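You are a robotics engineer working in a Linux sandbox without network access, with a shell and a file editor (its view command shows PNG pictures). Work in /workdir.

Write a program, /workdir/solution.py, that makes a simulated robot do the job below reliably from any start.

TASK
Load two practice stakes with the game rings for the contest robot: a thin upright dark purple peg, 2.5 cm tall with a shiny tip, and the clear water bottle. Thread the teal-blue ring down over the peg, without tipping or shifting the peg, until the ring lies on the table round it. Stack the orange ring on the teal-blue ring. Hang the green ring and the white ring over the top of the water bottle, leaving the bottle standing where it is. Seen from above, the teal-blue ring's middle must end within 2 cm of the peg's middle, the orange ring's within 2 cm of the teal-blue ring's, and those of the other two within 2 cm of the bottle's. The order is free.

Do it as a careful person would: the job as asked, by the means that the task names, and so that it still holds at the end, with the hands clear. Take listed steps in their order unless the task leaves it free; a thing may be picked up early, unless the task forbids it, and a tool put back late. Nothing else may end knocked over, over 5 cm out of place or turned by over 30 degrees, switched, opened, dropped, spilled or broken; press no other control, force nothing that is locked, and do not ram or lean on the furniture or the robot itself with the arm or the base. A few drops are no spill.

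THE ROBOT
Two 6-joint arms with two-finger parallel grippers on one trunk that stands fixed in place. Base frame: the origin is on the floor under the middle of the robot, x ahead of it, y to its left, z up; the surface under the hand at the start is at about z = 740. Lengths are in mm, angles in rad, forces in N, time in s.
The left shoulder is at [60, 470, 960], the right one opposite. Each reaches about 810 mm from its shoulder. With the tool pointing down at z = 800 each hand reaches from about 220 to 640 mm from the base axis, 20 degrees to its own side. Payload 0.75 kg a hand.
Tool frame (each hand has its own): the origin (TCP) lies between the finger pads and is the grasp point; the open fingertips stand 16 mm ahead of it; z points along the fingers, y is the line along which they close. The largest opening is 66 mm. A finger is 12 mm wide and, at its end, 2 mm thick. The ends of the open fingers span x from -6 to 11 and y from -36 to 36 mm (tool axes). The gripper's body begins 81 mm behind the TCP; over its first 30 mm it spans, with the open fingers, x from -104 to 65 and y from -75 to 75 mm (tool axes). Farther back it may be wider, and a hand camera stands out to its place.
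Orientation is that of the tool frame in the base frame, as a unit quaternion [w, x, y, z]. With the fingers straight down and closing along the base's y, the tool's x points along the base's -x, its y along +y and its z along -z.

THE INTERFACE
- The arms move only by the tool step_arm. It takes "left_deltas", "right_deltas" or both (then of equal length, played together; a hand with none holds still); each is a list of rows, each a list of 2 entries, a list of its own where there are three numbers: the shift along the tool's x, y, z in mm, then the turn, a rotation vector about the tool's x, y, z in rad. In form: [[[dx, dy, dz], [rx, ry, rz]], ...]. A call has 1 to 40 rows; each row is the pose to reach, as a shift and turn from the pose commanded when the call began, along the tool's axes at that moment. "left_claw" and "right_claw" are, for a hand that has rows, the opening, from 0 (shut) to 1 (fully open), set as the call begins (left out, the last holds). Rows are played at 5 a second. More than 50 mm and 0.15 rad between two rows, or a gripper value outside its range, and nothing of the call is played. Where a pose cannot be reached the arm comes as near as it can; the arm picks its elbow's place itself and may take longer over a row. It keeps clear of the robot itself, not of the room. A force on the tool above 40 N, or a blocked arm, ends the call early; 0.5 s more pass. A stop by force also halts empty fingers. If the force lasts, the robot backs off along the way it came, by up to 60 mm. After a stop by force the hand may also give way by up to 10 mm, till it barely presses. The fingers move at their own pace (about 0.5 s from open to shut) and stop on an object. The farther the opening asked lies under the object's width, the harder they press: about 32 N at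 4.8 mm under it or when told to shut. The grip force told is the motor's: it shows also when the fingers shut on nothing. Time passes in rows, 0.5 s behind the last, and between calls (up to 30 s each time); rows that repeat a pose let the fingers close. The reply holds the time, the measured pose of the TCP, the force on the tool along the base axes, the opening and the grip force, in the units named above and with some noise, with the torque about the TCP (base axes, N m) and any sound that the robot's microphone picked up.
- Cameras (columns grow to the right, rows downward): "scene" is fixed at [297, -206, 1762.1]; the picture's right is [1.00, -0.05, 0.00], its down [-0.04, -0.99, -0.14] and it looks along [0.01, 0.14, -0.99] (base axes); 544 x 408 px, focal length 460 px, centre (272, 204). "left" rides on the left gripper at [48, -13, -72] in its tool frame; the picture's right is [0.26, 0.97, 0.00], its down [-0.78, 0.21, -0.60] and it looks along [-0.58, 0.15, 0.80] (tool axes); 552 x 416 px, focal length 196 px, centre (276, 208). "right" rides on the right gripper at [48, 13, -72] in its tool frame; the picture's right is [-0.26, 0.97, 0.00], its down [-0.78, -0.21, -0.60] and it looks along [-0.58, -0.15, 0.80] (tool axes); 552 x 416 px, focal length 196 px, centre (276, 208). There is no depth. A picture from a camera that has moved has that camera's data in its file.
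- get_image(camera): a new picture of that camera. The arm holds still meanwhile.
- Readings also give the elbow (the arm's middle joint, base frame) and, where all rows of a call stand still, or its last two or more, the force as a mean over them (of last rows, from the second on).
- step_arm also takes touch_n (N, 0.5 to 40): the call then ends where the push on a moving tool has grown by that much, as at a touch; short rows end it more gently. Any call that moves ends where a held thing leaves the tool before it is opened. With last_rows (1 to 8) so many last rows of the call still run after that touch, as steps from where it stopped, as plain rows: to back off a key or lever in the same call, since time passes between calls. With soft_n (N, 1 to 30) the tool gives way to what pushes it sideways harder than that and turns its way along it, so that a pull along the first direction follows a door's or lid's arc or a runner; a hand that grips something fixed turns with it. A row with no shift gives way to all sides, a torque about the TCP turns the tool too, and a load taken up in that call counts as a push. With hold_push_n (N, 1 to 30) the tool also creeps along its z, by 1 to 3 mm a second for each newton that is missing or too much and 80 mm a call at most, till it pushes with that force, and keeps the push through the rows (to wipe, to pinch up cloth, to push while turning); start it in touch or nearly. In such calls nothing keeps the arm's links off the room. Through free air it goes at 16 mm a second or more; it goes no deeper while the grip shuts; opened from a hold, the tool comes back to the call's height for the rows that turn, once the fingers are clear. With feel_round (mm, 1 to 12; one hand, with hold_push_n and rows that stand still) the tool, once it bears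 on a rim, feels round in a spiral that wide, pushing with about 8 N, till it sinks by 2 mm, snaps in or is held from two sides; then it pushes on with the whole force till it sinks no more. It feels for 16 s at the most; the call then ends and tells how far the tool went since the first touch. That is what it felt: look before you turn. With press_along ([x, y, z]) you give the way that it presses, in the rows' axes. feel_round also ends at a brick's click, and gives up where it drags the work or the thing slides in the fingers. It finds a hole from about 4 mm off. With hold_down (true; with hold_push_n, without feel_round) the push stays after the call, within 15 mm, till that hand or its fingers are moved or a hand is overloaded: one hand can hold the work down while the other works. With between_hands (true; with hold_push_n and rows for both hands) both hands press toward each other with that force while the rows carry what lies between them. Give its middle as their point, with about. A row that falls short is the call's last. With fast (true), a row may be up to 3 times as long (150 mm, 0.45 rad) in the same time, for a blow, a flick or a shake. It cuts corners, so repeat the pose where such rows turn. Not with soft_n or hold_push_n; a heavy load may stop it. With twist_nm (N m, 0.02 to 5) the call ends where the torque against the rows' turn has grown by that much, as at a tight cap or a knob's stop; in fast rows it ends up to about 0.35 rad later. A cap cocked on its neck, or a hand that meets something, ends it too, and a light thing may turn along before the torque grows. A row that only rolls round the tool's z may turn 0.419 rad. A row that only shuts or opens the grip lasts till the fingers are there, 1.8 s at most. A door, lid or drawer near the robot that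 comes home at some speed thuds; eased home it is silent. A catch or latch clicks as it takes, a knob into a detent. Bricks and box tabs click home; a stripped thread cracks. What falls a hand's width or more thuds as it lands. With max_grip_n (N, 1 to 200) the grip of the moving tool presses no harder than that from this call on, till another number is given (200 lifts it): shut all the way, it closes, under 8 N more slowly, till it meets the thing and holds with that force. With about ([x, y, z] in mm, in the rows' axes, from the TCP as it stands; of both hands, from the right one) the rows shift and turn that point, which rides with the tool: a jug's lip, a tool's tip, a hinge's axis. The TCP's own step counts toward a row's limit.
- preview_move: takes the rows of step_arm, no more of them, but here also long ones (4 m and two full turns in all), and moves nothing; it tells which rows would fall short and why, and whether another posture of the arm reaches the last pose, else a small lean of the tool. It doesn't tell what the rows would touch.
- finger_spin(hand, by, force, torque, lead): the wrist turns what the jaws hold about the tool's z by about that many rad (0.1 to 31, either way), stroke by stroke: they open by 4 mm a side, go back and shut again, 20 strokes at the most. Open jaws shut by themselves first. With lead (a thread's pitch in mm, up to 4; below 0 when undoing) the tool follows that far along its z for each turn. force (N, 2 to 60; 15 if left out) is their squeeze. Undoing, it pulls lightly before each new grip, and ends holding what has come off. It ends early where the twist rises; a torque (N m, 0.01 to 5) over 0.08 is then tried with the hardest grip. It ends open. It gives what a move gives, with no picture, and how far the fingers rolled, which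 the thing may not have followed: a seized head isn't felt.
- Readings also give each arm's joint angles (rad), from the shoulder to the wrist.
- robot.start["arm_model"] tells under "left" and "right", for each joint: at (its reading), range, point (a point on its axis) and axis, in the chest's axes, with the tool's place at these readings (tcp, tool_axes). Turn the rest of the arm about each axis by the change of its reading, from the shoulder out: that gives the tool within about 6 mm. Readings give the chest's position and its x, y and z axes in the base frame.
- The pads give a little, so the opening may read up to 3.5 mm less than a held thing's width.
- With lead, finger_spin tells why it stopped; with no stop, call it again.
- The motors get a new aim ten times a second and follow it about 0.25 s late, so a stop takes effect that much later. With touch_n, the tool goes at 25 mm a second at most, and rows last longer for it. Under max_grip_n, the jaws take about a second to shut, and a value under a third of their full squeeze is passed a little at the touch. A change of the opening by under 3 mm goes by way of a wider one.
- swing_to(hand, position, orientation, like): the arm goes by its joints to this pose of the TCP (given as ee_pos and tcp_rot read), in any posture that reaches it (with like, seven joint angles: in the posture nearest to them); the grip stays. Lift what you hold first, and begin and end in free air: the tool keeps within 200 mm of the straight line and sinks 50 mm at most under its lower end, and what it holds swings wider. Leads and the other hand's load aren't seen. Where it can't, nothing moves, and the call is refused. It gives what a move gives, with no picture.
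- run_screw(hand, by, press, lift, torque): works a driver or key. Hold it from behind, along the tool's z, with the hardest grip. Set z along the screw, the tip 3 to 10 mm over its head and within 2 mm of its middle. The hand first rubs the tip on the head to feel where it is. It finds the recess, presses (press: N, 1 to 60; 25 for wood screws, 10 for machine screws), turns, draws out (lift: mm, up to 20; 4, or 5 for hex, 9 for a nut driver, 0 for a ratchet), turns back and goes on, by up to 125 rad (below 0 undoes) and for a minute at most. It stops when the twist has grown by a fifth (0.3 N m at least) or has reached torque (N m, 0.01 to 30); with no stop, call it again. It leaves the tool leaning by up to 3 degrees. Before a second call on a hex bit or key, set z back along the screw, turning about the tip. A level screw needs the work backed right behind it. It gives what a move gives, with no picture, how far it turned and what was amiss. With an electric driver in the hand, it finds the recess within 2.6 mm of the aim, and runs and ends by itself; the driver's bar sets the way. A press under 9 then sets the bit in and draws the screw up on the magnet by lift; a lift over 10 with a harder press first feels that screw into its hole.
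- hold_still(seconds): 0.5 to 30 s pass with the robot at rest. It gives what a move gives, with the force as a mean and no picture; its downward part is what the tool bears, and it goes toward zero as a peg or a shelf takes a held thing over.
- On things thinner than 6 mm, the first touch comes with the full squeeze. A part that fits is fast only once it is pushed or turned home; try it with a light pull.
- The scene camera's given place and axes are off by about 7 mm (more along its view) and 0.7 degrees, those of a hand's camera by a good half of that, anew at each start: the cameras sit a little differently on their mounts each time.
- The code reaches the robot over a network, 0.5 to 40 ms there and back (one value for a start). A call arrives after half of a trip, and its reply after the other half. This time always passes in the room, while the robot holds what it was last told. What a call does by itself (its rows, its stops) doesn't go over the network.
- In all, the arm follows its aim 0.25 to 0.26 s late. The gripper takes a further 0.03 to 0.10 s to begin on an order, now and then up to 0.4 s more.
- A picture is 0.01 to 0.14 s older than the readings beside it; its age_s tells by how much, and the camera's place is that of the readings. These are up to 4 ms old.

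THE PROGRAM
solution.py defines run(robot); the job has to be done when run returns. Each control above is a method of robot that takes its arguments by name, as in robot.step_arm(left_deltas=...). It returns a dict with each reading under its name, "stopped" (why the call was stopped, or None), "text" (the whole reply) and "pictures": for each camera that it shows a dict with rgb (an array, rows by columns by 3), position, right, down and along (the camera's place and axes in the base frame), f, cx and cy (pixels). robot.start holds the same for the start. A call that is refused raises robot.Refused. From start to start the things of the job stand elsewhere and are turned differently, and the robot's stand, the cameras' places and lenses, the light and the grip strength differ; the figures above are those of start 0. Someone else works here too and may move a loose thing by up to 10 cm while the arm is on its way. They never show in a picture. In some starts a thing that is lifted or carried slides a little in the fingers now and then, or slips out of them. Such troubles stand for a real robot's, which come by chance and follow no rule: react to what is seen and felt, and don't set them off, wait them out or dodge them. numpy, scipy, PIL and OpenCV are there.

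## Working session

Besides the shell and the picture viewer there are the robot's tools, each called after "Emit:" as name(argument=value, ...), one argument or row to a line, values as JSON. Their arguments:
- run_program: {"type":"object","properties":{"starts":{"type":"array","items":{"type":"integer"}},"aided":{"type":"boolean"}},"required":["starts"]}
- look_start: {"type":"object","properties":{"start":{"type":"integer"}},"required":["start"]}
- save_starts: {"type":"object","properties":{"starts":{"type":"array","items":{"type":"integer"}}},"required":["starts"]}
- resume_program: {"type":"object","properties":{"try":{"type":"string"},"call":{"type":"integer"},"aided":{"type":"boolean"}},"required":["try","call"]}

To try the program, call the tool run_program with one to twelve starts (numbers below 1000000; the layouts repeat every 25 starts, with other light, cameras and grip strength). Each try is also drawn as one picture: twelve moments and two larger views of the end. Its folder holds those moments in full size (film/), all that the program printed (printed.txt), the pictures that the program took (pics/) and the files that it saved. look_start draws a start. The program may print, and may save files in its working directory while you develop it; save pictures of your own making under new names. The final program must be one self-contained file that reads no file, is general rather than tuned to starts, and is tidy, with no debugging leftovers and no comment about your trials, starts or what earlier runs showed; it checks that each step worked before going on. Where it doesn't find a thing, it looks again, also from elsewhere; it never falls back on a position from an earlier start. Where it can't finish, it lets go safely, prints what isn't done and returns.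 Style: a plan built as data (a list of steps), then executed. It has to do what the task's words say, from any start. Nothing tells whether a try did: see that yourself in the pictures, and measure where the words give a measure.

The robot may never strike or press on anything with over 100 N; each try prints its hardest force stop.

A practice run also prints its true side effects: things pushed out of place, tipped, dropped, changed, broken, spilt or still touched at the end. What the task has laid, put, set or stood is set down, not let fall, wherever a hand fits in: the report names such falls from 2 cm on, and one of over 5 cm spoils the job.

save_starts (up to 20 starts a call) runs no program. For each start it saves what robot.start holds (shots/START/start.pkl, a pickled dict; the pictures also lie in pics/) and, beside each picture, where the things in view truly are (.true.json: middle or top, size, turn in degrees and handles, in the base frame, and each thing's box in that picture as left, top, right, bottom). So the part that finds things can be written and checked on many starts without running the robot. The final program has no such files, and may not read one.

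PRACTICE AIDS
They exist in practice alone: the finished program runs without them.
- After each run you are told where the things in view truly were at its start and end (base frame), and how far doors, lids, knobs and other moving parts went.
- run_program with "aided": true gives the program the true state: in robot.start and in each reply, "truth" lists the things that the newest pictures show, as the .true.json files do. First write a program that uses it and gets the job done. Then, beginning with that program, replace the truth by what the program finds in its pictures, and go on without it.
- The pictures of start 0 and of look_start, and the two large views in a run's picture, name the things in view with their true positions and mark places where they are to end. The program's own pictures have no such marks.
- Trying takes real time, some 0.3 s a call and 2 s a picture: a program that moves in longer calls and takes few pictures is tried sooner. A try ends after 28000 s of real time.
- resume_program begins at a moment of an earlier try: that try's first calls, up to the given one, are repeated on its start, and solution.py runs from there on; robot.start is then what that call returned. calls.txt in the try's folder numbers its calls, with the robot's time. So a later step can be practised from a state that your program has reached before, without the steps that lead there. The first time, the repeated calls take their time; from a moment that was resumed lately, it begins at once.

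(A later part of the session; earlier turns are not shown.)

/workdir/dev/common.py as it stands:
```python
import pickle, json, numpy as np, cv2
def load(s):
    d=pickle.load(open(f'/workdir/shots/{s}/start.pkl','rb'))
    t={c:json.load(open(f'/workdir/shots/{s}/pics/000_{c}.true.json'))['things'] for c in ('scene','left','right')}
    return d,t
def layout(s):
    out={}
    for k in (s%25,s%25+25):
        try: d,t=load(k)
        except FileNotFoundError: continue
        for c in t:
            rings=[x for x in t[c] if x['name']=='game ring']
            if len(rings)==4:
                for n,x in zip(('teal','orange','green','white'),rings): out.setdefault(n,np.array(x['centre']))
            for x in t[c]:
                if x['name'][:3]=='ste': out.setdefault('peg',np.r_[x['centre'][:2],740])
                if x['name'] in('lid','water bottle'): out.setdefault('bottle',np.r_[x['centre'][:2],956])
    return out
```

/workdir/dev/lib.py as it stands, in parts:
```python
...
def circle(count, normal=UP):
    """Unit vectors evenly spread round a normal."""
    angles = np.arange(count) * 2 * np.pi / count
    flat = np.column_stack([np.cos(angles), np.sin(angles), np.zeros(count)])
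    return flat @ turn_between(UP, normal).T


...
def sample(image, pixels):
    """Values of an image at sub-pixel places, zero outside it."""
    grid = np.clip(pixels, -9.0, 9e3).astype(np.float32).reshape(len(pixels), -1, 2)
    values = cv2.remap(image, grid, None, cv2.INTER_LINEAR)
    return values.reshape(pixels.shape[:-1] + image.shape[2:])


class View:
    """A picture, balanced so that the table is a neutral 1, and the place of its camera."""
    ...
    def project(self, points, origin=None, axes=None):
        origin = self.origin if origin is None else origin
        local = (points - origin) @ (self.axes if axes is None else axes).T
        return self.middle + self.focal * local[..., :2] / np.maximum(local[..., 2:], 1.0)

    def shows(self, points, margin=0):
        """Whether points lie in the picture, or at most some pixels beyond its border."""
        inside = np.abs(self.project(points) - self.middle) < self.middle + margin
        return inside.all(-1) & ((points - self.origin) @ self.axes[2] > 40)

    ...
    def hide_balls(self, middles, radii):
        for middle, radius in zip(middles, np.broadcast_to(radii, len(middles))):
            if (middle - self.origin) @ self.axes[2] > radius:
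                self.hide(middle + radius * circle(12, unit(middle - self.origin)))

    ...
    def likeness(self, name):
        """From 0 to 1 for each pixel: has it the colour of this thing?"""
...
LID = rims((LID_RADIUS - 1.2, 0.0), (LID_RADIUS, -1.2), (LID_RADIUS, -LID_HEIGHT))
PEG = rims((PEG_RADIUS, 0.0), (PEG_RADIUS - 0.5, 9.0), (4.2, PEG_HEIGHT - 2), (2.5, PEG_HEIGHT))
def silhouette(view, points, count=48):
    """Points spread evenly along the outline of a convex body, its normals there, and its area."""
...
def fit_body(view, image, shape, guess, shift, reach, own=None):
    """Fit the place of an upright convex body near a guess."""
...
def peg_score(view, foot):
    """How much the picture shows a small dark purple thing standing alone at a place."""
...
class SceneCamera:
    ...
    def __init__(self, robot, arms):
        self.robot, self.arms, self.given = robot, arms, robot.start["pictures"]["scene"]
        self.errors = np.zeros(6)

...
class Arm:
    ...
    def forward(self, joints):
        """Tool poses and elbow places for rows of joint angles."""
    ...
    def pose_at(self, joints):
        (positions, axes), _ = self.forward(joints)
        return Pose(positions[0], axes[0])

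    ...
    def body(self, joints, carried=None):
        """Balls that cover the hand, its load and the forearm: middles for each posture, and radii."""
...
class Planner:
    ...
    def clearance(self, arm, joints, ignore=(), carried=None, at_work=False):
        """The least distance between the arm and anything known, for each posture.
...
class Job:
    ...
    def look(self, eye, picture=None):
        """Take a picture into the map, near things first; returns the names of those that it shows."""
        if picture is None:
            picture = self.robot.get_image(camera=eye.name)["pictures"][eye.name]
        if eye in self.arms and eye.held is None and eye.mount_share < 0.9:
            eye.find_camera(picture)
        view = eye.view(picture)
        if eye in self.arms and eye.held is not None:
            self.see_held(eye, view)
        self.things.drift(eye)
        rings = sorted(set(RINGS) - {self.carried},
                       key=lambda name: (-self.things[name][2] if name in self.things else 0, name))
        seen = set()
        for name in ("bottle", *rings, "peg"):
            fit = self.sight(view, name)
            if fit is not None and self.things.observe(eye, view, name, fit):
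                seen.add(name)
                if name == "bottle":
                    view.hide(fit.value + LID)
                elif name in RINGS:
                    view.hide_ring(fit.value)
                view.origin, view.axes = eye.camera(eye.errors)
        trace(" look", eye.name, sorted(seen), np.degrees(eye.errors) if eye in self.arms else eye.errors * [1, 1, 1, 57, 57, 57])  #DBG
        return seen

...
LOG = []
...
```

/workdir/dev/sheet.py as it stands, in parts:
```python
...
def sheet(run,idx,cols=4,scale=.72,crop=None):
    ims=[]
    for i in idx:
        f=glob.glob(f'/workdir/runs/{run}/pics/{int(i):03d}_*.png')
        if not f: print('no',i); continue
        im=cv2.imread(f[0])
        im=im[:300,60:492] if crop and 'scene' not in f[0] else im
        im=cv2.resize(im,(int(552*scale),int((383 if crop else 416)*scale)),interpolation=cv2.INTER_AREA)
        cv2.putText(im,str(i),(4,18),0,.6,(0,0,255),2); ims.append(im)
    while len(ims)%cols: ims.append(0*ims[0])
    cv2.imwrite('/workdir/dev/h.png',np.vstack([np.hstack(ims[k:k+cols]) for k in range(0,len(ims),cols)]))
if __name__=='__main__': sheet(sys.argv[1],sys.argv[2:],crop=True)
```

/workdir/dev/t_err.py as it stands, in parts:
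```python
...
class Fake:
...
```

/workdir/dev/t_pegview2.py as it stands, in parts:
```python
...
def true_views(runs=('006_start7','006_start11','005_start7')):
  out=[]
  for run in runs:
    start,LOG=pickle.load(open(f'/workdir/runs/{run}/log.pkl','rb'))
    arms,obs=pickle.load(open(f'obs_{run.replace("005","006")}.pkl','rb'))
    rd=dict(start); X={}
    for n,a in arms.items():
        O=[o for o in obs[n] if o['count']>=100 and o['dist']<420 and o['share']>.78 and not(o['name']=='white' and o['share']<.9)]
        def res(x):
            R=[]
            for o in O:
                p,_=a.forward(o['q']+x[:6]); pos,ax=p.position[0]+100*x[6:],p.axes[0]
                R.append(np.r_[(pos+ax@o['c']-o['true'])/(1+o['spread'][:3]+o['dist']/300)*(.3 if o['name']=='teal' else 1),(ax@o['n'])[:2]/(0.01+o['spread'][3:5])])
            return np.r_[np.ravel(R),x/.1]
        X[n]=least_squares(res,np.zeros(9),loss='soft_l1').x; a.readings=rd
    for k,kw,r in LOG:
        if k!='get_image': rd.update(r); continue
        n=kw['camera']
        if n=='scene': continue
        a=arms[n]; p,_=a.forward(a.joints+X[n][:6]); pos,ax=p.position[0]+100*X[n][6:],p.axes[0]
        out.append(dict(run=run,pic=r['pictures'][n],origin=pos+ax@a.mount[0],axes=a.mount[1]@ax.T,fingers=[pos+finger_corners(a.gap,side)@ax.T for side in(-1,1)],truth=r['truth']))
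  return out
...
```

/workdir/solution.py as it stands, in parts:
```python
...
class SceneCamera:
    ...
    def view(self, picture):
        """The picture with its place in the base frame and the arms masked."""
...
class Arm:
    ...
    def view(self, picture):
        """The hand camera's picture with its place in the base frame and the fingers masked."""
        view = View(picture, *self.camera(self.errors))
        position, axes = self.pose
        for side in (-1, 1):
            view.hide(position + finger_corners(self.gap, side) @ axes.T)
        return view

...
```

```bash
cd /workdir/runs/007_start7; ls | head; grep -n "STEP\|TROUBLE\|LEFT" trace.txt | head -12; n=$(grep -n "STEP" trace.txt | sed -n 3p | cut -d: -f1); sed -n "$n,\$p" trace.txt | grep -v "  r \(teal\|orange\|white\|peg\)" | head -75 | cut -c1-230
```

```text
calls.txt
film
film.png
log.pkl
pics
printed.txt
solution.py
trace.txt
35:[5] STEP Step(ring='teal', stake='peg', after=None) left 1.64 [  0.  -23.4 -52.3]
85:[36] LEFT (array([373.,  69., 753.]), 0) (array([373.,  68., 752.]), 0)
86:[36] STEP Step(ring='orange', stake='peg', after='teal') left 0.88 [  0.  -23.4 -52.3]
124:[61] LEFT (array([372.,  71., 779.]), 0) (array([373.,  68., 752.]), 0)
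125:[61] STEP Step(ring='green', stake='bottle', after=None) right 0.83 [  0.   23.4 -52.3]
197:[105] TROUBLE the ring does not get in line with the water bottle
204:[113] STEP Step(ring='green', stake='bottle', after=None) right 0.83 [  0.   23.4 -52.3]
237:[131] TROUBLE the right hand stays 7 mm off its aim
244:[139] STEP Step(ring='white', stake='bottle', after=None) right 0.85 [  0.   23.4 -52.3]
313:[183] TROUBLE the ring does not get in line with the water bottle
320:[191] STEP Step(ring='white', stake='bottle', after=None) right 0.85 [  0.   23.4 -52.3]
394:[237] TROUBLE the ring does not get in line with the water bottle
[61] STEP Step(ring='green', stake='bottle', after=None) right 0.83 [  0.   23.4 -52.3]
[62]  route left 0 0 72.61 45.0
[64]  route right 0 0 65.33 45.0
[66]   r green d202 s0.97 n113 chi0 [ 422.8 -311.6  752.8] off [ 2.8 -0.6  0.1]
[66]  look right ['green', 'orange'] [ 0.3  0.2 -0.  -1.  -0.8  2.6]
[67]  move right [ 481.3 -308.9  798.4] err [-1.3 -1.5  1.1] [1.9, 0.7, 5.3]
[68]   r green d149 s0.98 n95 chi0 [ 422.7 -311.7  752.7] off [ 2.7 -0.7  0. ]
[68]  look right ['green'] [ 0.3  0.2 -0.  -1.  -0.8  2.7]
[69]  move right [ 468.1 -309.   769.2] err [-0.1  1.1  0.3] [3.9, 0.5, 5.2]
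[70]   r green d119 s1.00 n88 chi0 [ 422.6 -311.6  752.7] off [ 2.6 -0.6 -0. ]
[70]  look right ['green', 'teal'] [-0.1  0.1 -0.  -0.6 -0.8  2.2]
[71]  move right [ 465.5 -310.   762. ] err [ 1.6 -1.   1.2] [16.3, 4.6, 8.1]
[72]   r green d113 s0.96 n82 chi0 [ 423.4 -312.6  752.9] off [ 3.4 -1.6  0.2]
[72]  look right ['green'] [-0.   0.1  0.  -0.6 -0.8  2.3]
[74]  move right [ 465.9 -311.2  827.2] err [-1.2  0.5 -3.1] [-0.3, 0.2, -9.0]
[75]  held 1.0 67 [ 2.6 34.3 25. ] [  0.6  22.7 -52.6] off [ 3.2 -2.   0.6] tilt 1 gap 26.0
[75]  look right [] [-0.   0.1  0.  -0.6 -0.8  2.3]
[75]  route right 0 140 35.02 32.02
[78]  held 0.88 57 [ 3.  34.2 25.1] [  0.4  22.8 -52.5] off [ 3.3 -2.3  0. ] tilt 1 gap 25.8
[78]   r bottle d169 s1.00 n48 chi3 [ 510.6 -103.9  955.7] off [ 3.6 -1.9 -0.8]
[78]  look right ['bottle'] [ 0.1 -0.  -0.  -0.7 -0.9  2.4]
[79]  move right [ 479.1 -134.6 1000.1] err [-0.  -0.6  3.9] [16.6, 12.1, 3.1]
[80]  move right [ 479.1 -134.6 1000.1] err [ 0.1  0.5 -2.2] [0.1, -0.4, 6.1]
[81]  move right [ 479.1 -134.6 1000.1] err [ 0.2 -0.3 -1.4] [-4.1, -2.8, -7.7]
[82]  move right [ 479.1 -134.6  981.1] err [ 1.3 -1.1  1. ] [1.7, 0.3, 5.7]
[83]  held 0.97 63 [ 3.1 34.2 25.2] [  1.   22.6 -52.7] off [ 2.9 -2.5  1.9] tilt 1 gap 25.8
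[83]  look right ['white'] [ 0.1 -0.  -0.  -0.7 -0.9  2.4]
[83]  thread 52.0 [-0.7 -2.6 52.9] [-0.8  0.7 57.3] (array([ 507., -104.,  971.]), 1) (array([ 507., -102.,  950.]), 0)
[84]  move right [ 479.4 -134.8  961.3] err [-0.2  0.4  0.3] [1.0, 1.3, 6.9]
[85]  held 0.78 51 [ 3.1 34.2 25.2] [  0.6  22.5 -52.7] off [ 3.5 -2.   1.3] tilt 1 gap 25.8
[85]  look right ['white'] [ 0.1 -0.  -0.  -0.7 -0.9  2.4]
[85]  thread 32.0 [-2.2 -1.2 32.2] [ 0.1 -0.5 57.3] (array([ 505., -103.,  951.]), 1) (array([ 507., -102.,  950.]), 0)
[86]  move right [ 479.1 -134.5 1000.4] err [-0.2 -0.6  0. ] [0.2, 1.1, -8.9]
[86]  route right 0 0 25.39 22.39
[88]  held 0.92 61 [ 3.3 34.1 25.2] [  0.6  23.  -52.5] off [ 3.2 -1.4  1.1] tilt 1 gap 25.8
[88]   r bottle d170 s1.00 n48 chi2 [ 511.1 -103.8  955.5] off [ 4.1 -1.8 -1. ]
[88]  look right ['bottle'] [ 0.1 -0.1 -0.  -0.7 -1.   2.4]
[89]  move right [ 479.8 -134.6  999.9] err [-0.8 -1.   3. ] [16.3, 12.3, 2.2]
[90]  move right [ 479.8 -134.6  999.9] err [ 0.3  0.1 -3.4] [-9.9, -5.8, -1.1]
[91]  move right [ 479.8 -134.6  999.9] err [-0.2 -0.1  3. ] [2.8, 2.4, -6.7]
[92]  move right [ 479.8 -134.6  980.9] err [-0.1 -0.1 -1.4] [1.5, 0.9, 6.0]
[93]  held 0.94 62 [ 3.3 34.4 25.1] [  1.2  23.  -52.5] off [ 3.3 -1.4  2.4] tilt 1 gap 25.8
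[93]  look right ['white'] [ 0.1 -0.1 -0.  -0.7 -1.   2.4]
[93]  thread 52.0 [-1.8 -1.6 50.5] [-0.1  0.7 57.3] (array([ 506., -104.,  968.]), 1) (array([ 507., -102.,  950.]), 0)
[94]  move right [ 479.9 -135.   960.7] err [ 0.1  0.2 -0.7] [1.9, 2.7, 5.5]
[95]  held 0.77 50 [ 3.3 34.2 25.2] [  0.8  22.7 -52.6] off [ 4.1 -1.2  2.9] tilt 1 gap 25.8
[95]  look right ['white'] [ 0.1 -0.1 -0.  -0.7 -1.   2.4]
[95]  thread 32.0 [-2.1 -1.4 30.8] [ 0.2 -0.3 57.3] (array([ 505., -104.,  948.]), 1) (array([ 507., -102.,  950.]), 0)
[96]  move right [ 479.8 -134.8  998.8] err [-0.4 -0.9  2.3] [0.8, 1.4, -8.4]
[96]  route right 0 0 26.16 23.16
[98]  held 0.95 63 [ 3.4 34.1 25.2] [  0.7  23.  -52.5] off [ 2.9 -1.8  2.1] tilt 1 gap 25.8
[98]   r bottle d166 s1.00 n48 chi2 [ 511.3 -103.7  955.4] off [ 4.3 -1.7 -1.1]
[98]  look right ['bottle'] [ 0.1 -0.2 -0.  -0.7 -1.   2.4]
[99]  move right [ 480.1 -134.7  999.7] err [-0.4 -0.6  3.8] [17.0, 11.9, 2.5]
[100]  move right [ 480.1 -134.7  999.7] err [-0.6  0.8 -1.3] [-13.0, -10.3, -4.0]
[101]  move right [ 480.1 -134.7  980.7] err [-0.5  0.4  0.2] [1.0, 1.7, 5.4]
[102]  held 0.91 60 [ 3.4 34.4 25.2] [  1.3  23.1 -52.4] off [ 4.1 -1.7  4. ] gap 25.8
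[102]  look right ['white'] [ 0.1 -0.2 -0.  -0.7 -1.   2.4]
[102]  thread 52.0 [-2.3 -1.  52.2] [-0.3  0.3 57.3] (array([ 505., -103.,  968.]), 0) (array([ 507., -102.,  950.]), 0)
[103]  move right [ 480.1 -135.1  960.6] err [ 0.  -0.3  0. ] [0.5, 0.6, 6.4]
[104]  held 0.77 51 [ 3.3 34.2 25.3] [  0.8  22.7 -52.6] off [ 3.4 -1.8  3.3] tilt 1 gap 25.8
[104]  look right ['white'] [ 0.1 -0.2 -0.  -0.7 -1.   2.4]
[104]  thread 32.0 [-1.9 -2.1 31.6] [ 0.2 -0.3 57.3] (array([ 506., -104.,  948.]), 1) (array([ 507., -102.,  950.]), 0)
[105]  move right [ 480.2 -135.4  999.5] err [ 0.9 -1.   1.6] [0.4, -0.2, -8.4]
[105] TROUBLE the ring does not get in line with the water bottle
[106]  move right [ 481.1 -136.4 1031.2] err [-0.5 -0.1 -0.6] [1.3, 0.4, -8.3]
[106]  route right 0 140 39.6 36.6
[109]  move right [ 452.7 -283.2  763.5] err [ 1.1 -0.7  0.6] [4.9, 3.0, 6.5]
[111]  move right [ 464.  -274.8  796.4] err [-1.1  0.2 -3.2] [-0.5, -1.8, -8.1]
[111]  route right 0 0 4.3 1.3
[113]  look scene [] [ 0.5 -5.3 -0.7  0.5  0.   0. ]
[113] STEP Step(ring='green', stake='bottle', after=None) right 0.83 [  0.   23.4 -52.3]
[114]  route right 0 0 50.82 45.0
[116]   r green d204 s0.94 n110 chi0 [ 424.3 -313.   752.8] off [4.3 0.  0.1]
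[116]  look right ['green', 'orange', 'teal'] [ 0.2 -0.1  0.  -1.  -1.   2.6]
```

```bash
cd /workdir/dev; cat > show.py <<'EOF'
import sys,pickle,numpy as np,cv2
run=sys.argv[1]; start,LOG=pickle.load(open(f'/workdir/runs/{run}/log.pkl','rb'))
ims=[]
for i in map(int,sys.argv[2:]):
    if i==0: pic=start['pictures']['scene']
    else:
        j=i-1
        while LOG[j][0]!='get_image': j+=1
        pic=LOG[j][2]['pictures'][LOG[j][1]['camera']]; i=j+1
    im=np.zeros((416,552,3),np.uint8); r=pic['rgb']; im[:r.shape[0],:r.shape[1]]=r
    cv2.putText(im,str(i),(4,16),0,.55,(255,0,0),2); ims.append(im)
while len(ims)%3: ims.append(ims[0]*0)
cv2.imwrite('/workdir/dev/h.png',np.vstack([np.hstack(ims[i:i+3]) for i in range(0,len(ims),3)])[...,::-1])
EOF
python show.py 007_start7 78 83 85 113 170 172; sed -n 1,124p ../runs/007_start7/trace.txt | grep -v "move\|route" | cut -c1-200
```

```text
[0]  mount left 0.9 [ 47.8 -10.3 -71.5]
[0]  mount right 0.97 [ 47.9  11.2 -73.7]
[0]   s bottle d883 s1.00 n48 chi0 [511.5 -89.7 956. ] 
[0]  anew bottle [511.5 -89.7 956. ] None
[0]   s green d903 s0.99 n119 chi0 [ 424.3 -297.2  752.7] 
[0]  anew green [ 424.3 -297.2  752.7] None
[0]   s teal d1299 s0.90 n107 chi0 [494.2 327.9 752.7] 
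[0]  anew teal [494.2 327.9 752.7] None
[0]   s white d977 s1.00 n120 chi0 [292.1 -85.7 752.7] 
[0]  anew white [292.1 -85.7 752.7] None
[0]  look scene ['bottle', 'green', 'teal', 'white'] [ 0.  0.  0.  0. -0. -0.]
[0]  mount left 0.9 [ 47.8 -10.3 -71.5]
[0]   l green d636 s0.86 n50 chi3 [ 419.2 -292.3  752.7] 
[0]   l teal d449 s0.97 n116 chi2 [491.7 310.3 752.8] 
[0]   l white d517 s0.96 n72 chi0 [291.2 -94.6 752.7] 
[0]   l orange d405 s1.00 n120 chi0 [256.  217.8 752.7] 
[0]  anew orange [256.  217.8 752.7] None
[0]  look left ['green', 'orange', 'teal', 'white'] [ 1.7 -0.2 -0.2 -7.  -0.8 -1.9]
[0]   r bottle d348 s1.00 n48 chi0 [509. -99. 956.] 
[0]   r white d402 s1.00 n120 chi1 [290.1 -97.1 752.7] 
[0]   r orange d494 s0.92 n58 chi1 [253.9 214.9 752.8] 
[0]  look right ['bottle', 'orange', 'white'] [-0.3  0.1 -0.  -0.3 -0.7  1.7]
[3]   s orange d1176 s0.79 n95 chi0 [254.1 214.9 752.8] off [ 2.1 -3.1  0.1]
[3]   s teal d1282 s0.93 n111 chi0 [489.7 306.7 752.7] off [ 2.7 -2.3  0. ]
[3]  look scene ['orange', 'teal'] [-0.8 -3.2 -2.1  0.5  0.  -0. ]
[3]  hunch [378.1  80.9 740. ] 0.98 off [ 5.1 12.9  0.5]
[5]  mount left 1.0 [ 47.8 -10.3 -71.5]
[5]   l orange d213 s0.90 n43 chi1 [253.7 212.7 752.8] off [ 1.7 -5.3  0.1]
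[5]   l teal d327 s0.98 n116 chi0 [489.2 306.1 752.7] off [ 2.2 -2.9 -0. ]
[5]   l peg d201 s0.98 n47 chi1 [377.4  66.2 740. ] off [ 4.4 -1.8  0.5]
[5]  look left ['orange', 'peg', 'teal'] [ 2.9 -0.2 -0.  -8.1 -0.8 -0.7]
[5] STEP Step(ring='teal', stake='peg', after=None) left 1.64 [  0.  -23.4 -52.3]
[9]   l orange d346 s0.95 n100 chi0 [256.7 214.5 752.9] off [ 4.7 -3.5  0.2]
[9]   l teal d204 s0.93 n112 chi0 [491.2 306.  752.7] off [ 4.2 -3.  -0. ]
[9]  look left ['orange', 'teal'] [ 2.9 -0.1 -0.1 -8.  -1.1 -0.5]
[11]   l orange d318 s0.91 n60 chi0 [257.  214.5 752.9] off [ 5.  -3.5  0.2]
[11]   l teal d149 s0.89 n87 chi0 [491.5 306.  752.7] off [ 4.5 -3.  -0. ]
[11]  look left ['orange', 'teal'] [ 2.9 -0.1 -0.1 -7.9 -1.1 -0.6]
[13]   l orange d306 s1.00 n60 chi0 [257.  214.3 752.9] off [ 5.  -3.7  0.2]
[13]   l teal d118 s0.96 n86 chi0 [491.8 305.7 752.6] off [ 4.8 -3.3 -0.1]
[13]  look left ['orange', 'teal'] [ 2.9 -0.1 -0.1 -7.9 -1.1 -0.6]
[15]   l teal d111 s0.98 n85 chi0 [492.1 305.5 752.7] off [ 5.1 -3.5 -0. ]
[15]  look left ['teal'] [ 2.8 -0.2 -0.1 -7.9 -1.2 -0.7]
[18]  held 0.99 67 [  2.9 -34.3  25.6] [  0.4 -22.5 -52.7] off [ 4.4 -3.7  0.6] tilt 1 gap 26.7
[18]   l orange d325 s0.93 n80 chi0 [257.2 213.9 752.9] off [ 5.2 -4.1  0.2]
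[18]  look left ['orange'] [ 2.8 -0.2 -0.1 -7.8 -1.1 -0.7]
[20]  held 1.0 68 [  2.9 -34.3  25.7] [  0.2 -22.7 -52.6] off [ 4.  -5.4 -1.3] tilt 1 gap 26.7
[20]   l orange d261 s1.00 n83 chi1 [256.5 213.7 752.8] off [ 4.5 -4.3  0.1]
[20]   l peg d188 s0.88 n42 chi0 [378.1  64.8 740. ] off [ 5.1 -3.2  0.5]
[20]  look left ['orange', 'peg'] [ 2.9 -0.2 -0.1 -7.8 -1.1 -0.7]
[26]  held 1.0 68 [  2.9 -34.3  25.6] [  0.4 -22.7 -52.6] off [ 4.6 -4.  -2.1] tilt 1 gap 26.7
[26]   l orange d273 s0.96 n51 chi0 [256.4 213.7 752.8] off [ 4.4 -4.3  0.1]
[26]  look left ['orange'] [ 2.9 -0.2 -0.1 -7.8 -1.  -0.7]
[26]  thread 27.32 [ 0.5 -0.8 28.1] [ 0.1  0.3 57.3] (array([374.,  68., 784.]), 1) (array([373.,  68., 752.]), 0)
[30]  held 0.97 66 [  2.6 -34.4  25.8] [  0.1 -22.8 -52.6] off [ 4.8 -3.5 -1. ] tilt 1 gap 26.7
[30]   l orange d259 s1.00 n31 chi0 [256.4 213.6 752.8] off [ 4.4 -4.4  0.1]
[30]  look left ['orange'] [ 2.9 -0.2 -0.1 -7.8 -1.  -0.7]
[30]  thread 7.32 [-0.3  0.6  7. ] [ 0.   0.1 57.3] (array([373.,  69., 762.]), 1) (array([373.,  68., 752.]), 0)
[32]  held 0.93 63 [  2.6 -34.5  25.8] [  0.3 -22.7 -52.6] off [ 5.2 -3.7 -1.7] tilt 1 gap 26.7
[32]  look left [] [ 2.9 -0.2 -0.1 -7.8 -1.  -0.7]
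[32]  thread 0.0 [-0.9  1.4 -0.7] [ 0.  -0.2 57.3] (array([372.,  70., 755.]), 1) (array([373.,  68., 752.]), 0)
[36]   l orange d285 s0.96 n100 chi0 [256.3 213.8 752.7] off [ 4.3 -4.2  0. ]
[36]   l teal d180 s0.94 n112 chi1 [377.   65.8 752.6] off [ 4.  -3.2 -0.1]
[36]  look left ['orange', 'teal'] [ 2.9 -0.2 -0.1 -7.8 -1.1 -0.7]
[36] LEFT (array([373.,  69., 753.]), 0) (array([373.,  68., 752.]), 0)
[36] STEP Step(ring='orange', stake='peg', after='teal') left 0.88 [  0.  -23.4 -52.3]
[39]   l orange d205 s0.98 n118 chi0 [256.7 213.4 752.8] off [ 4.7 -4.6  0.1]
[39]   l teal d219 s0.92 n71 chi0 [377.   66.3 752.6] off [ 4.  -2.7 -0.1]
[39]  look left ['orange', 'teal'] [ 2.9 -0.2 -0.  -7.8 -1.1 -0.7]
[41]   l orange d148 s0.99 n98 chi0 [256.8 213.5 752.8] off [ 4.8 -4.5  0.1]
[41]  look left ['orange'] [ 2.9 -0.3  0.  -7.8 -1.1 -0.7]
[43]   l orange d118 s0.99 n87 chi0 [257.  213.6 752.7] off [ 5.  -4.4  0. ]
[43]  look left ['orange'] [ 2.8 -0.3  0.1 -7.7 -1.1 -0.7]
[45]   l orange d111 s1.00 n86 chi0 [257.1 213.6 752.7] off [ 5.1 -4.4 -0. ]
[45]  look left ['orange'] [ 2.8 -0.3  0.1 -7.7 -1.1 -0.7]
[48]  held 1.0 66 [  3.2 -33.9  25.6] [  0.2 -22.9 -52.5] off [ 4.6 -5.   0.2] gap 24.8
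[48]  look left [] [ 2.8 -0.3  0.1 -7.7 -1.1 -0.7]
[50]  held 1.0 67 [  3.4 -33.8  25.6] [  0.1 -23.  -52.5] off [ 3.9 -4.5  0.2] tilt 1 gap 24.8
[50]   l teal d172 s0.91 n109 chi0 [377.   66.3 752.7] off [ 4.  -2.7  0. ]
[50]  look left ['teal'] [ 2.8 -0.3  0.1 -7.7 -1.1 -0.7]
[55]  held 1.0 67 [  3.4 -33.8  25.8] [ -0.3 -23.3 -52.3] off [ 4.1 -4.4 -0.8] tilt 1 gap 24.8
[55]  look left [] [ 2.8 -0.3  0.1 -7.7 -1.1 -0.7]
[55]  thread 1.38 [ 1.  -0.7  1.2] [-0.2  0.8 57.3] (array([374.,  70., 782.]), 1) (array([373.,  68., 752.]), 0)
[57]  held 1.0 67 [  3.4 -33.8  25.8] [ -0.3 -23.4 -52.3] off [ 4.3 -3.9 -0.6] gap 24.8
[57]  look left [] [ 2.8 -0.3  0.1 -7.7 -1.1 -0.7]
[57]  thread 0.0 [-0.7  0.7  0.5] [-0.  -0.3 57.3] (array([372.,  71., 781.]), 0) (array([373.,  68., 752.]), 0)
[61]   l orange d189 s0.99 n116 chi0 [375.9  67.2 777.7] off [ 3.9 -3.8 -1. ]
[61]   l teal d210 s0.92 n36 chi1 [377.   66.2 752.7] off [ 4.  -2.8 -0. ]
[61]   l white d213 s0.93 n62 chi0 [ 292.4 -103.1  752.7] off [ 5.4 -2.1 -0. ]
[61]  look left ['orange', 'teal', 'white'] [ 2.9 -0.3  0.  -7.7 -1.  -0.7]
[61] LEFT (array([372.,  71., 779.]), 0) (array([373.,  68., 752.]), 0)
```

View /workdir/dev/h.png

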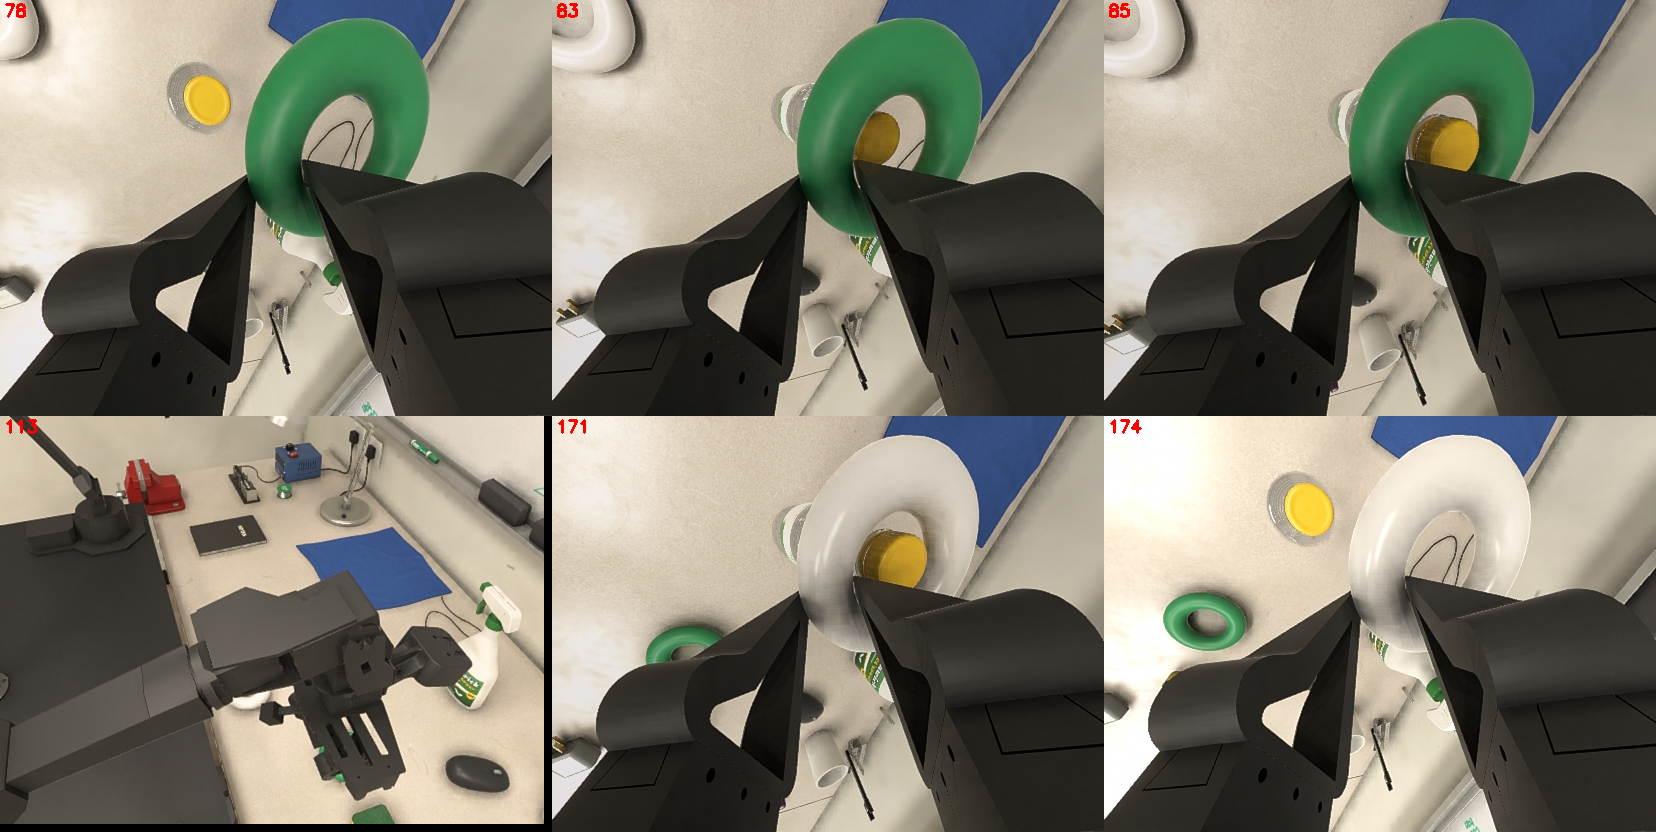

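```bash
cd /workdir/dev; cat > t_park.py <<'EOF'
import sys,time; sys.path.insert(0,'/workdir/dev')
from common import *
import lib; from lib import *
from t_err import Fake
lib.trace=lambda *a:None
pts=np.stack(np.meshgrid(np.arange(230,620,30.),np.arange(-360,380,30.),[750.]),-1).reshape(-1,3)
for s in range(25):
    d,t=load(s); job=Job(Fake(d)); pic=d['pictures']['scene']; line=f"{s:2} {np.array(pic['position']).round()}"
    if s==0:
        a=job.arms[0]; print(a.limits,a.upper,a.forearm,a.hand)
    for q in ([0,-.45,1.75,0,1.8,0],[0,-1.0,2.2,0,1.6,0],[.8,-.8,2.1,0,1.6,0],[-.8,-.8,2.1,0,1.6,0],[1.4,-.8,2.1,0,1.6,0]):
        line+=' |'
        for a in job.arms:
            qq=np.array(q)*[-a.side,1,1,1,1,1]
            if s==0: print(a.name,q,a.pose_at(qq).position,a.forward(qq)[1],job.planner.clearance(a,qq))
            v=View(pic); m,r=a.body(qq); v.hide_balls(m[0],r*1.3); line+=f' {100-100*sample(v.clear,v.project(pts[v.shows(pts)])[None]).mean():3.0f}'
    print(line)
EOF
python t_park.py
```

```text
[[-3.1  3.1]
 [-1.8  1.2]
 [ 0.   3.1]
 [-3.1  3.1]
 [ 0.1  2.2]
 [-3.1  3.1]] 305.8255385019374 299.95928056988 199.71424586143075
left [0, -0.45, 1.75, 0, 1.8, 0] [ 280.6  470.2 1136.7] [[ -16.7  470.2 1256. ]] [137.1]
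right [0, -0.45, 1.75, 0, 1.8, 0] [ 280.6 -469.8 1136.8] [[ -16.8 -469.8 1256. ]] [302.]
left [0, -1.0, 2.2, 0, 1.6, 0] [ 186.3  470.2 1092.7] [[-160.1  470.2 1172.2]] [241.7]
right [0, -1.0, 2.2, 0, 1.6, 0] [ 186.4 -469.8 1092.7] [[-160.2 -469.8 1172.2]] [241.8]
left [0.8, -0.8, 2.1, 0, 1.6, 0] [ 173.8  587.2 1098. ] [[ -60.9  345.6 1211.7]] [246.9]
right [0.8, -0.8, 2.1, 0, 1.6, 0] [ 173.8 -586.8 1098.1] [[ -61.  -345.2 1211.7]] [246.9]
left [-0.8, -0.8, 2.1, 0, 1.6, 0] [ 173.8  353.2 1098. ] [[ -60.9  594.8 1211.7]] [246.9]
right [-0.8, -0.8, 2.1, 0, 1.6, 0] [ 173.8 -352.8 1098.1] [[ -61.  -594.4 1211.7]] [246.9]
left [1.4, -0.8, 2.1, 0, 1.6, 0] [  87.8  631.  1098. ] [[  30.6  299.  1211.7]] [247.]
right [1.4, -0.8, 2.1, 0, 1.6, 0] [  87.8 -630.6 1098.1] [[  30.6 -298.6 1211.7]] [247.]
 0 [ 297. -206. 1762.] |   0   0 |   0   0 |   0   0 |   0   0 |   0   0
 1 [ 556.  -92. 1787.] |   0   0 |   0   0 |   0   0 |   0   0 |   0   0
 2 [ 768.  167. 2074.] |   0   0 |   0   0 |   0   0 |   0   0 |   0   0
 3 [ 523.  206. 1697.] |   0   0 |   0   0 |   0   0 |   0   0 |   0   0
 4 [ 334.  665. 1342.] |  31   0 |   0   0 |   0   0 |   0   0 |   0   0
 5 [ 380. -123. 1873.] |   0   0 |   0   0 |   0   0 |   0   0 |   0   0
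 6 [-160. -517. 1418.] |   0  42 |   0  27 |   0  85 |   0  19 |   0  74
 7 [ 155. -648. 1540.] |   0  76 |   0  20 |   0   5 |   0  30 |   0   0
 8 [ 599.  -22. 1757.] |   0   0 |   0   0 |   0   0 |   0   0 |   0   0
 9 [ 329.  -81. 2150.] |   0   0 |   0   0 |   0   0 |   0   0 |   0   0
10 [ 501. -573. 1462.] |   0   0 |   0   0 |   0   0 |   0   0 |   0   0
11 [ 518.  152. 2091.] |   0   0 |   0   0 |   0   0 |   0   0 |   0   0
12 [ 441. -217. 1703.] |   0   0 |   0   0 |   0   0 |   0   0 |   0   0
13 [ 600.   65. 1664.] |   0   0 |   0   0 |   0   0 |   0   0 |   0   0
14 [ 138. -152. 2091.] |   0   0 |   0   0 |   0   0 |   0   2 |   0   0
15 [ 523.   34. 1788.] |   0   0 |   0   0 |   0   0 |   0   0 |   0   0
16 [ 661. -231. 2047.] |   0   0 |   0   0 |   0   0 |   0   0 |   0   0
17 [ 629.   64. 1757.] |   0   0 |   0   0 |   0   0 |   0   0 |   0   0
18 [-314.  513. 1339.] |   0   0 |  37   0 |  26   0 |   0   0 |   0   0
19 [ 582.   58. 1682.] |   0   0 |   0   0 |   0   0 |   0   0 |   0   0
20 [ -33.  123. 2136.] |   0   0 |   0   0 |   0   0 |   1   0 |   0   0
21 [ 630.  -35. 1734.] |   0   0 |   0   0 |   0   0 |   0   0 |   0   0
22 [ 359. -308. 2066.] |   0   0 |   0   0 |   0   0 |   0   0 |   0   0
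23 [ 474. -226. 2108.] |   0   0 |   0   0 |   0   0 |   0   0 |   0   0
24 [ 396. -215. 1727.] |   0   0 |   0   0 |   0   0 |   0   0 |   0   0
```

```bash
cd /workdir/dev; cat > replay.py <<'EOF'
"""Re-run the program's perception on a logged run: yields (index, job) by feeding logged replies."""
import sys,pickle; sys.path.insert(0,'/workdir/dev')
import numpy as np, importlib.util
class Stop(Exception): pass
class Player:
    class Refused(Exception): pass
    def __init__(s,run,upto):
        s.start,s.LOG=pickle.load(open(f'/workdir/runs/{run}/log.pkl','rb')); s.i=0; s.upto=upto
    def __getattr__(s,k):
        def call(**kw):
            if s.i>=s.upto: raise Stop()
            kk,kw2,r=s.LOG[s.i]; s.i+=1
            assert kk==k,(s.i,kk,k)
            return r
        return call
def views(run,upto):
    """Runs the run's own solution.py against its log; returns what each look saw."""
    import os; os.chdir('/tmp')
    spec=importlib.util.spec_from_file_location('sol',f'/workdir/runs/{run}/solution.py'); m=importlib.util.module_from_spec(spec); spec.loader.exec_module(m)
    m.trace=lambda *a:None; m.off_true=lambda *a:''; P=Player(run,upto); out={}
    orig=m.Job.sight
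    def sight(self,view,name):
        e=out.setdefault(P.i,dict(pic=P.LOG[P.i-1][2]['pictures'][P.LOG[P.i-1][1]['camera']] if P.i else None,truth=P.LOG[P.i-1][2].get('truth') if P.i else None))
        e[name]=dict(origin=view.origin.copy(),axes=view.axes.copy(),clear=view.clear.astype(bool),place=self.things[name].copy() if name in self.things else None)
        return orig(self,view,name)
    m.Job.sight=sight
    try: (m._run if hasattr(m,'_run') else m.run)(P)
    except Stop: pass
    return out
if __name__=='__main__':
    out=views(sys.argv[1],int(sys.argv[2])); pickle.dump(out,open(f'/workdir/dev/looks_{sys.argv[1]}.pkl','wb')); print(sorted(out))
EOF
time python replay.py 007_start7 200
```

```text
Trouble: the ring does not get in line with the water bottle
Trouble: the right hand stays 7 mm off its aim
Trouble: the ring does not get in line with the water bottle
[0, 3, 5, 9, 11, 13, 15, 18, 20, 26, 30, 32, 36, 39, 41, 43, 45, 48, 50, 55, 57, 61, 66, 68, 70, 72, 75, 78, 83, 85, 88, 93, 95, 98, 102, 104, 113, 116, 118, 120, 122, 125, 128, 139, 142, 144, 146, 148, 151, 154, 160, 162, 165, 169, 171, 174, 180, 182, 191, 194, 196, 198, 200]
real	0m12.864s
user	0m12.400s
sys	0m1.091s
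```

```bash
cd /workdir/dev; cat > t_hole.py <<'EOF'
import sys,pickle; sys.path.insert(0,'/workdir/dev')
import numpy as np
import lib; from lib import *
L=pickle.load(open('looks_007_start7.pkl','rb')); ims=[]
def mk(e,name):
    v=View(e['pic'],e[name]['origin'],e[name]['axes']); v.clear=e[name]['clear'].astype(np.float32); return v
for i in (78,83,85,160,162,171):
    e=L[i]; v=mk(e,'bottle'); top=e['bottle']['place']; like=v.likeness('lid')
    yellow = v.light @ np.float32([0.5, 0.5, -1.0])
    for nm,img in(('y',yellow),('rgb',v.rgb),('like',cv2.GaussianBlur(v.saturation,(0,0),.5))):
        f=fit_body(v,img,LID,top,(30,30,15),7.0,like); print(i,nm,f.value-top,round(f.share,2),f.count)
    pts,n,_=silhouette(v,top+LID); px=v.project(pts); c=px.mean(0); h=65
    im=(e['pic']['rgb']*(0.55+0.45*v.clear[...,None])).astype(np.uint8); im=cv2.resize(cv2.getRectSubPix(im,(2*h,2*h),tuple(c)),None,fx=4,fy=4,interpolation=cv2.INTER_CUBIC)
    for p in px: cv2.circle(im,tuple(((p-c+h)*4).astype(int).tolist()),2,(255,0,0),-1)
    ims.append(im)
cv2.imwrite('h.png',np.vstack([np.hstack(ims[:3]),np.hstack(ims[3:6])])[...,::-1])
for i in(26,30,32,36,55,61):
    e=L[i]; v=mk(e,'peg'); foot=e['peg']['place']; f=fit_body(v,-v.value,PEG,foot,(10,10,.5),5.0); print(i,'peg',f.value-foot,round(f.share,2),f.count,peg_score(v,f.value))
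EOF
python t_hole.py; python show.py 007_start7 20 26 30 36 50 61; cp h.png h2.png; python t_hole.py >/dev/null
```

```text
78 y [ 1.6 -1.5 -9.9] 1.0 48
78 rgb [ 1.9 -1.3 -9. ] 1.0 48
78 like [ 1.2 -1.6 -5.9] 1.0 48
83 y [ 1.2 -0.9 -0.2] 1.0 12
83 rgb [ 0.1 -1.1  1.2] 1.0 12
83 like [ 1.  -1.1 -0.1] 1.0 12
85 y [ 3.1  0.5 -3.3] 0.86 12
85 rgb [ 4.3  0.8 -4. ] 0.85 11
85 like [ 4.5  0.6 -4.2] 0.93 13
160 y [-0.6 -0.9  2.9] 1.0 12
160 rgb [-0.8 -0.9  3.2] 1.0 11
160 like [ 0.9 -0.7  1.1] 1.0 11
162 y [ 0.5 -0.   1.7] 0.86 12
162 rgb [ 8.2  2.6 -5.8] 0.83 15
162 like [ 2.1  0.2 -0. ] 1.0 17
171 y [-0.2 -0.7  1.9] 0.64 7
171 rgb [ 11.2   3.4 -10.4] 0.89 16
171 like [ 15.3   4.5 -14.9] 0.73 16
26 peg [-1.3 -2.1 -0. ] 0.52 11 0.0
30 peg [-0.4  0.3 -0. ] 0.76 19 0.0
32 peg [-0.4 -1.  -0. ] 0.56 14 0.0
36 peg [-0.2  1.1  0. ] 0.67 32 0.002192917466163624
55 peg [-1.5 -1.6 -0. ] 0.4 8 0.0
61 peg [-2.5 -1.1 -0. ] 0.43 13 0.060919001314051764
```

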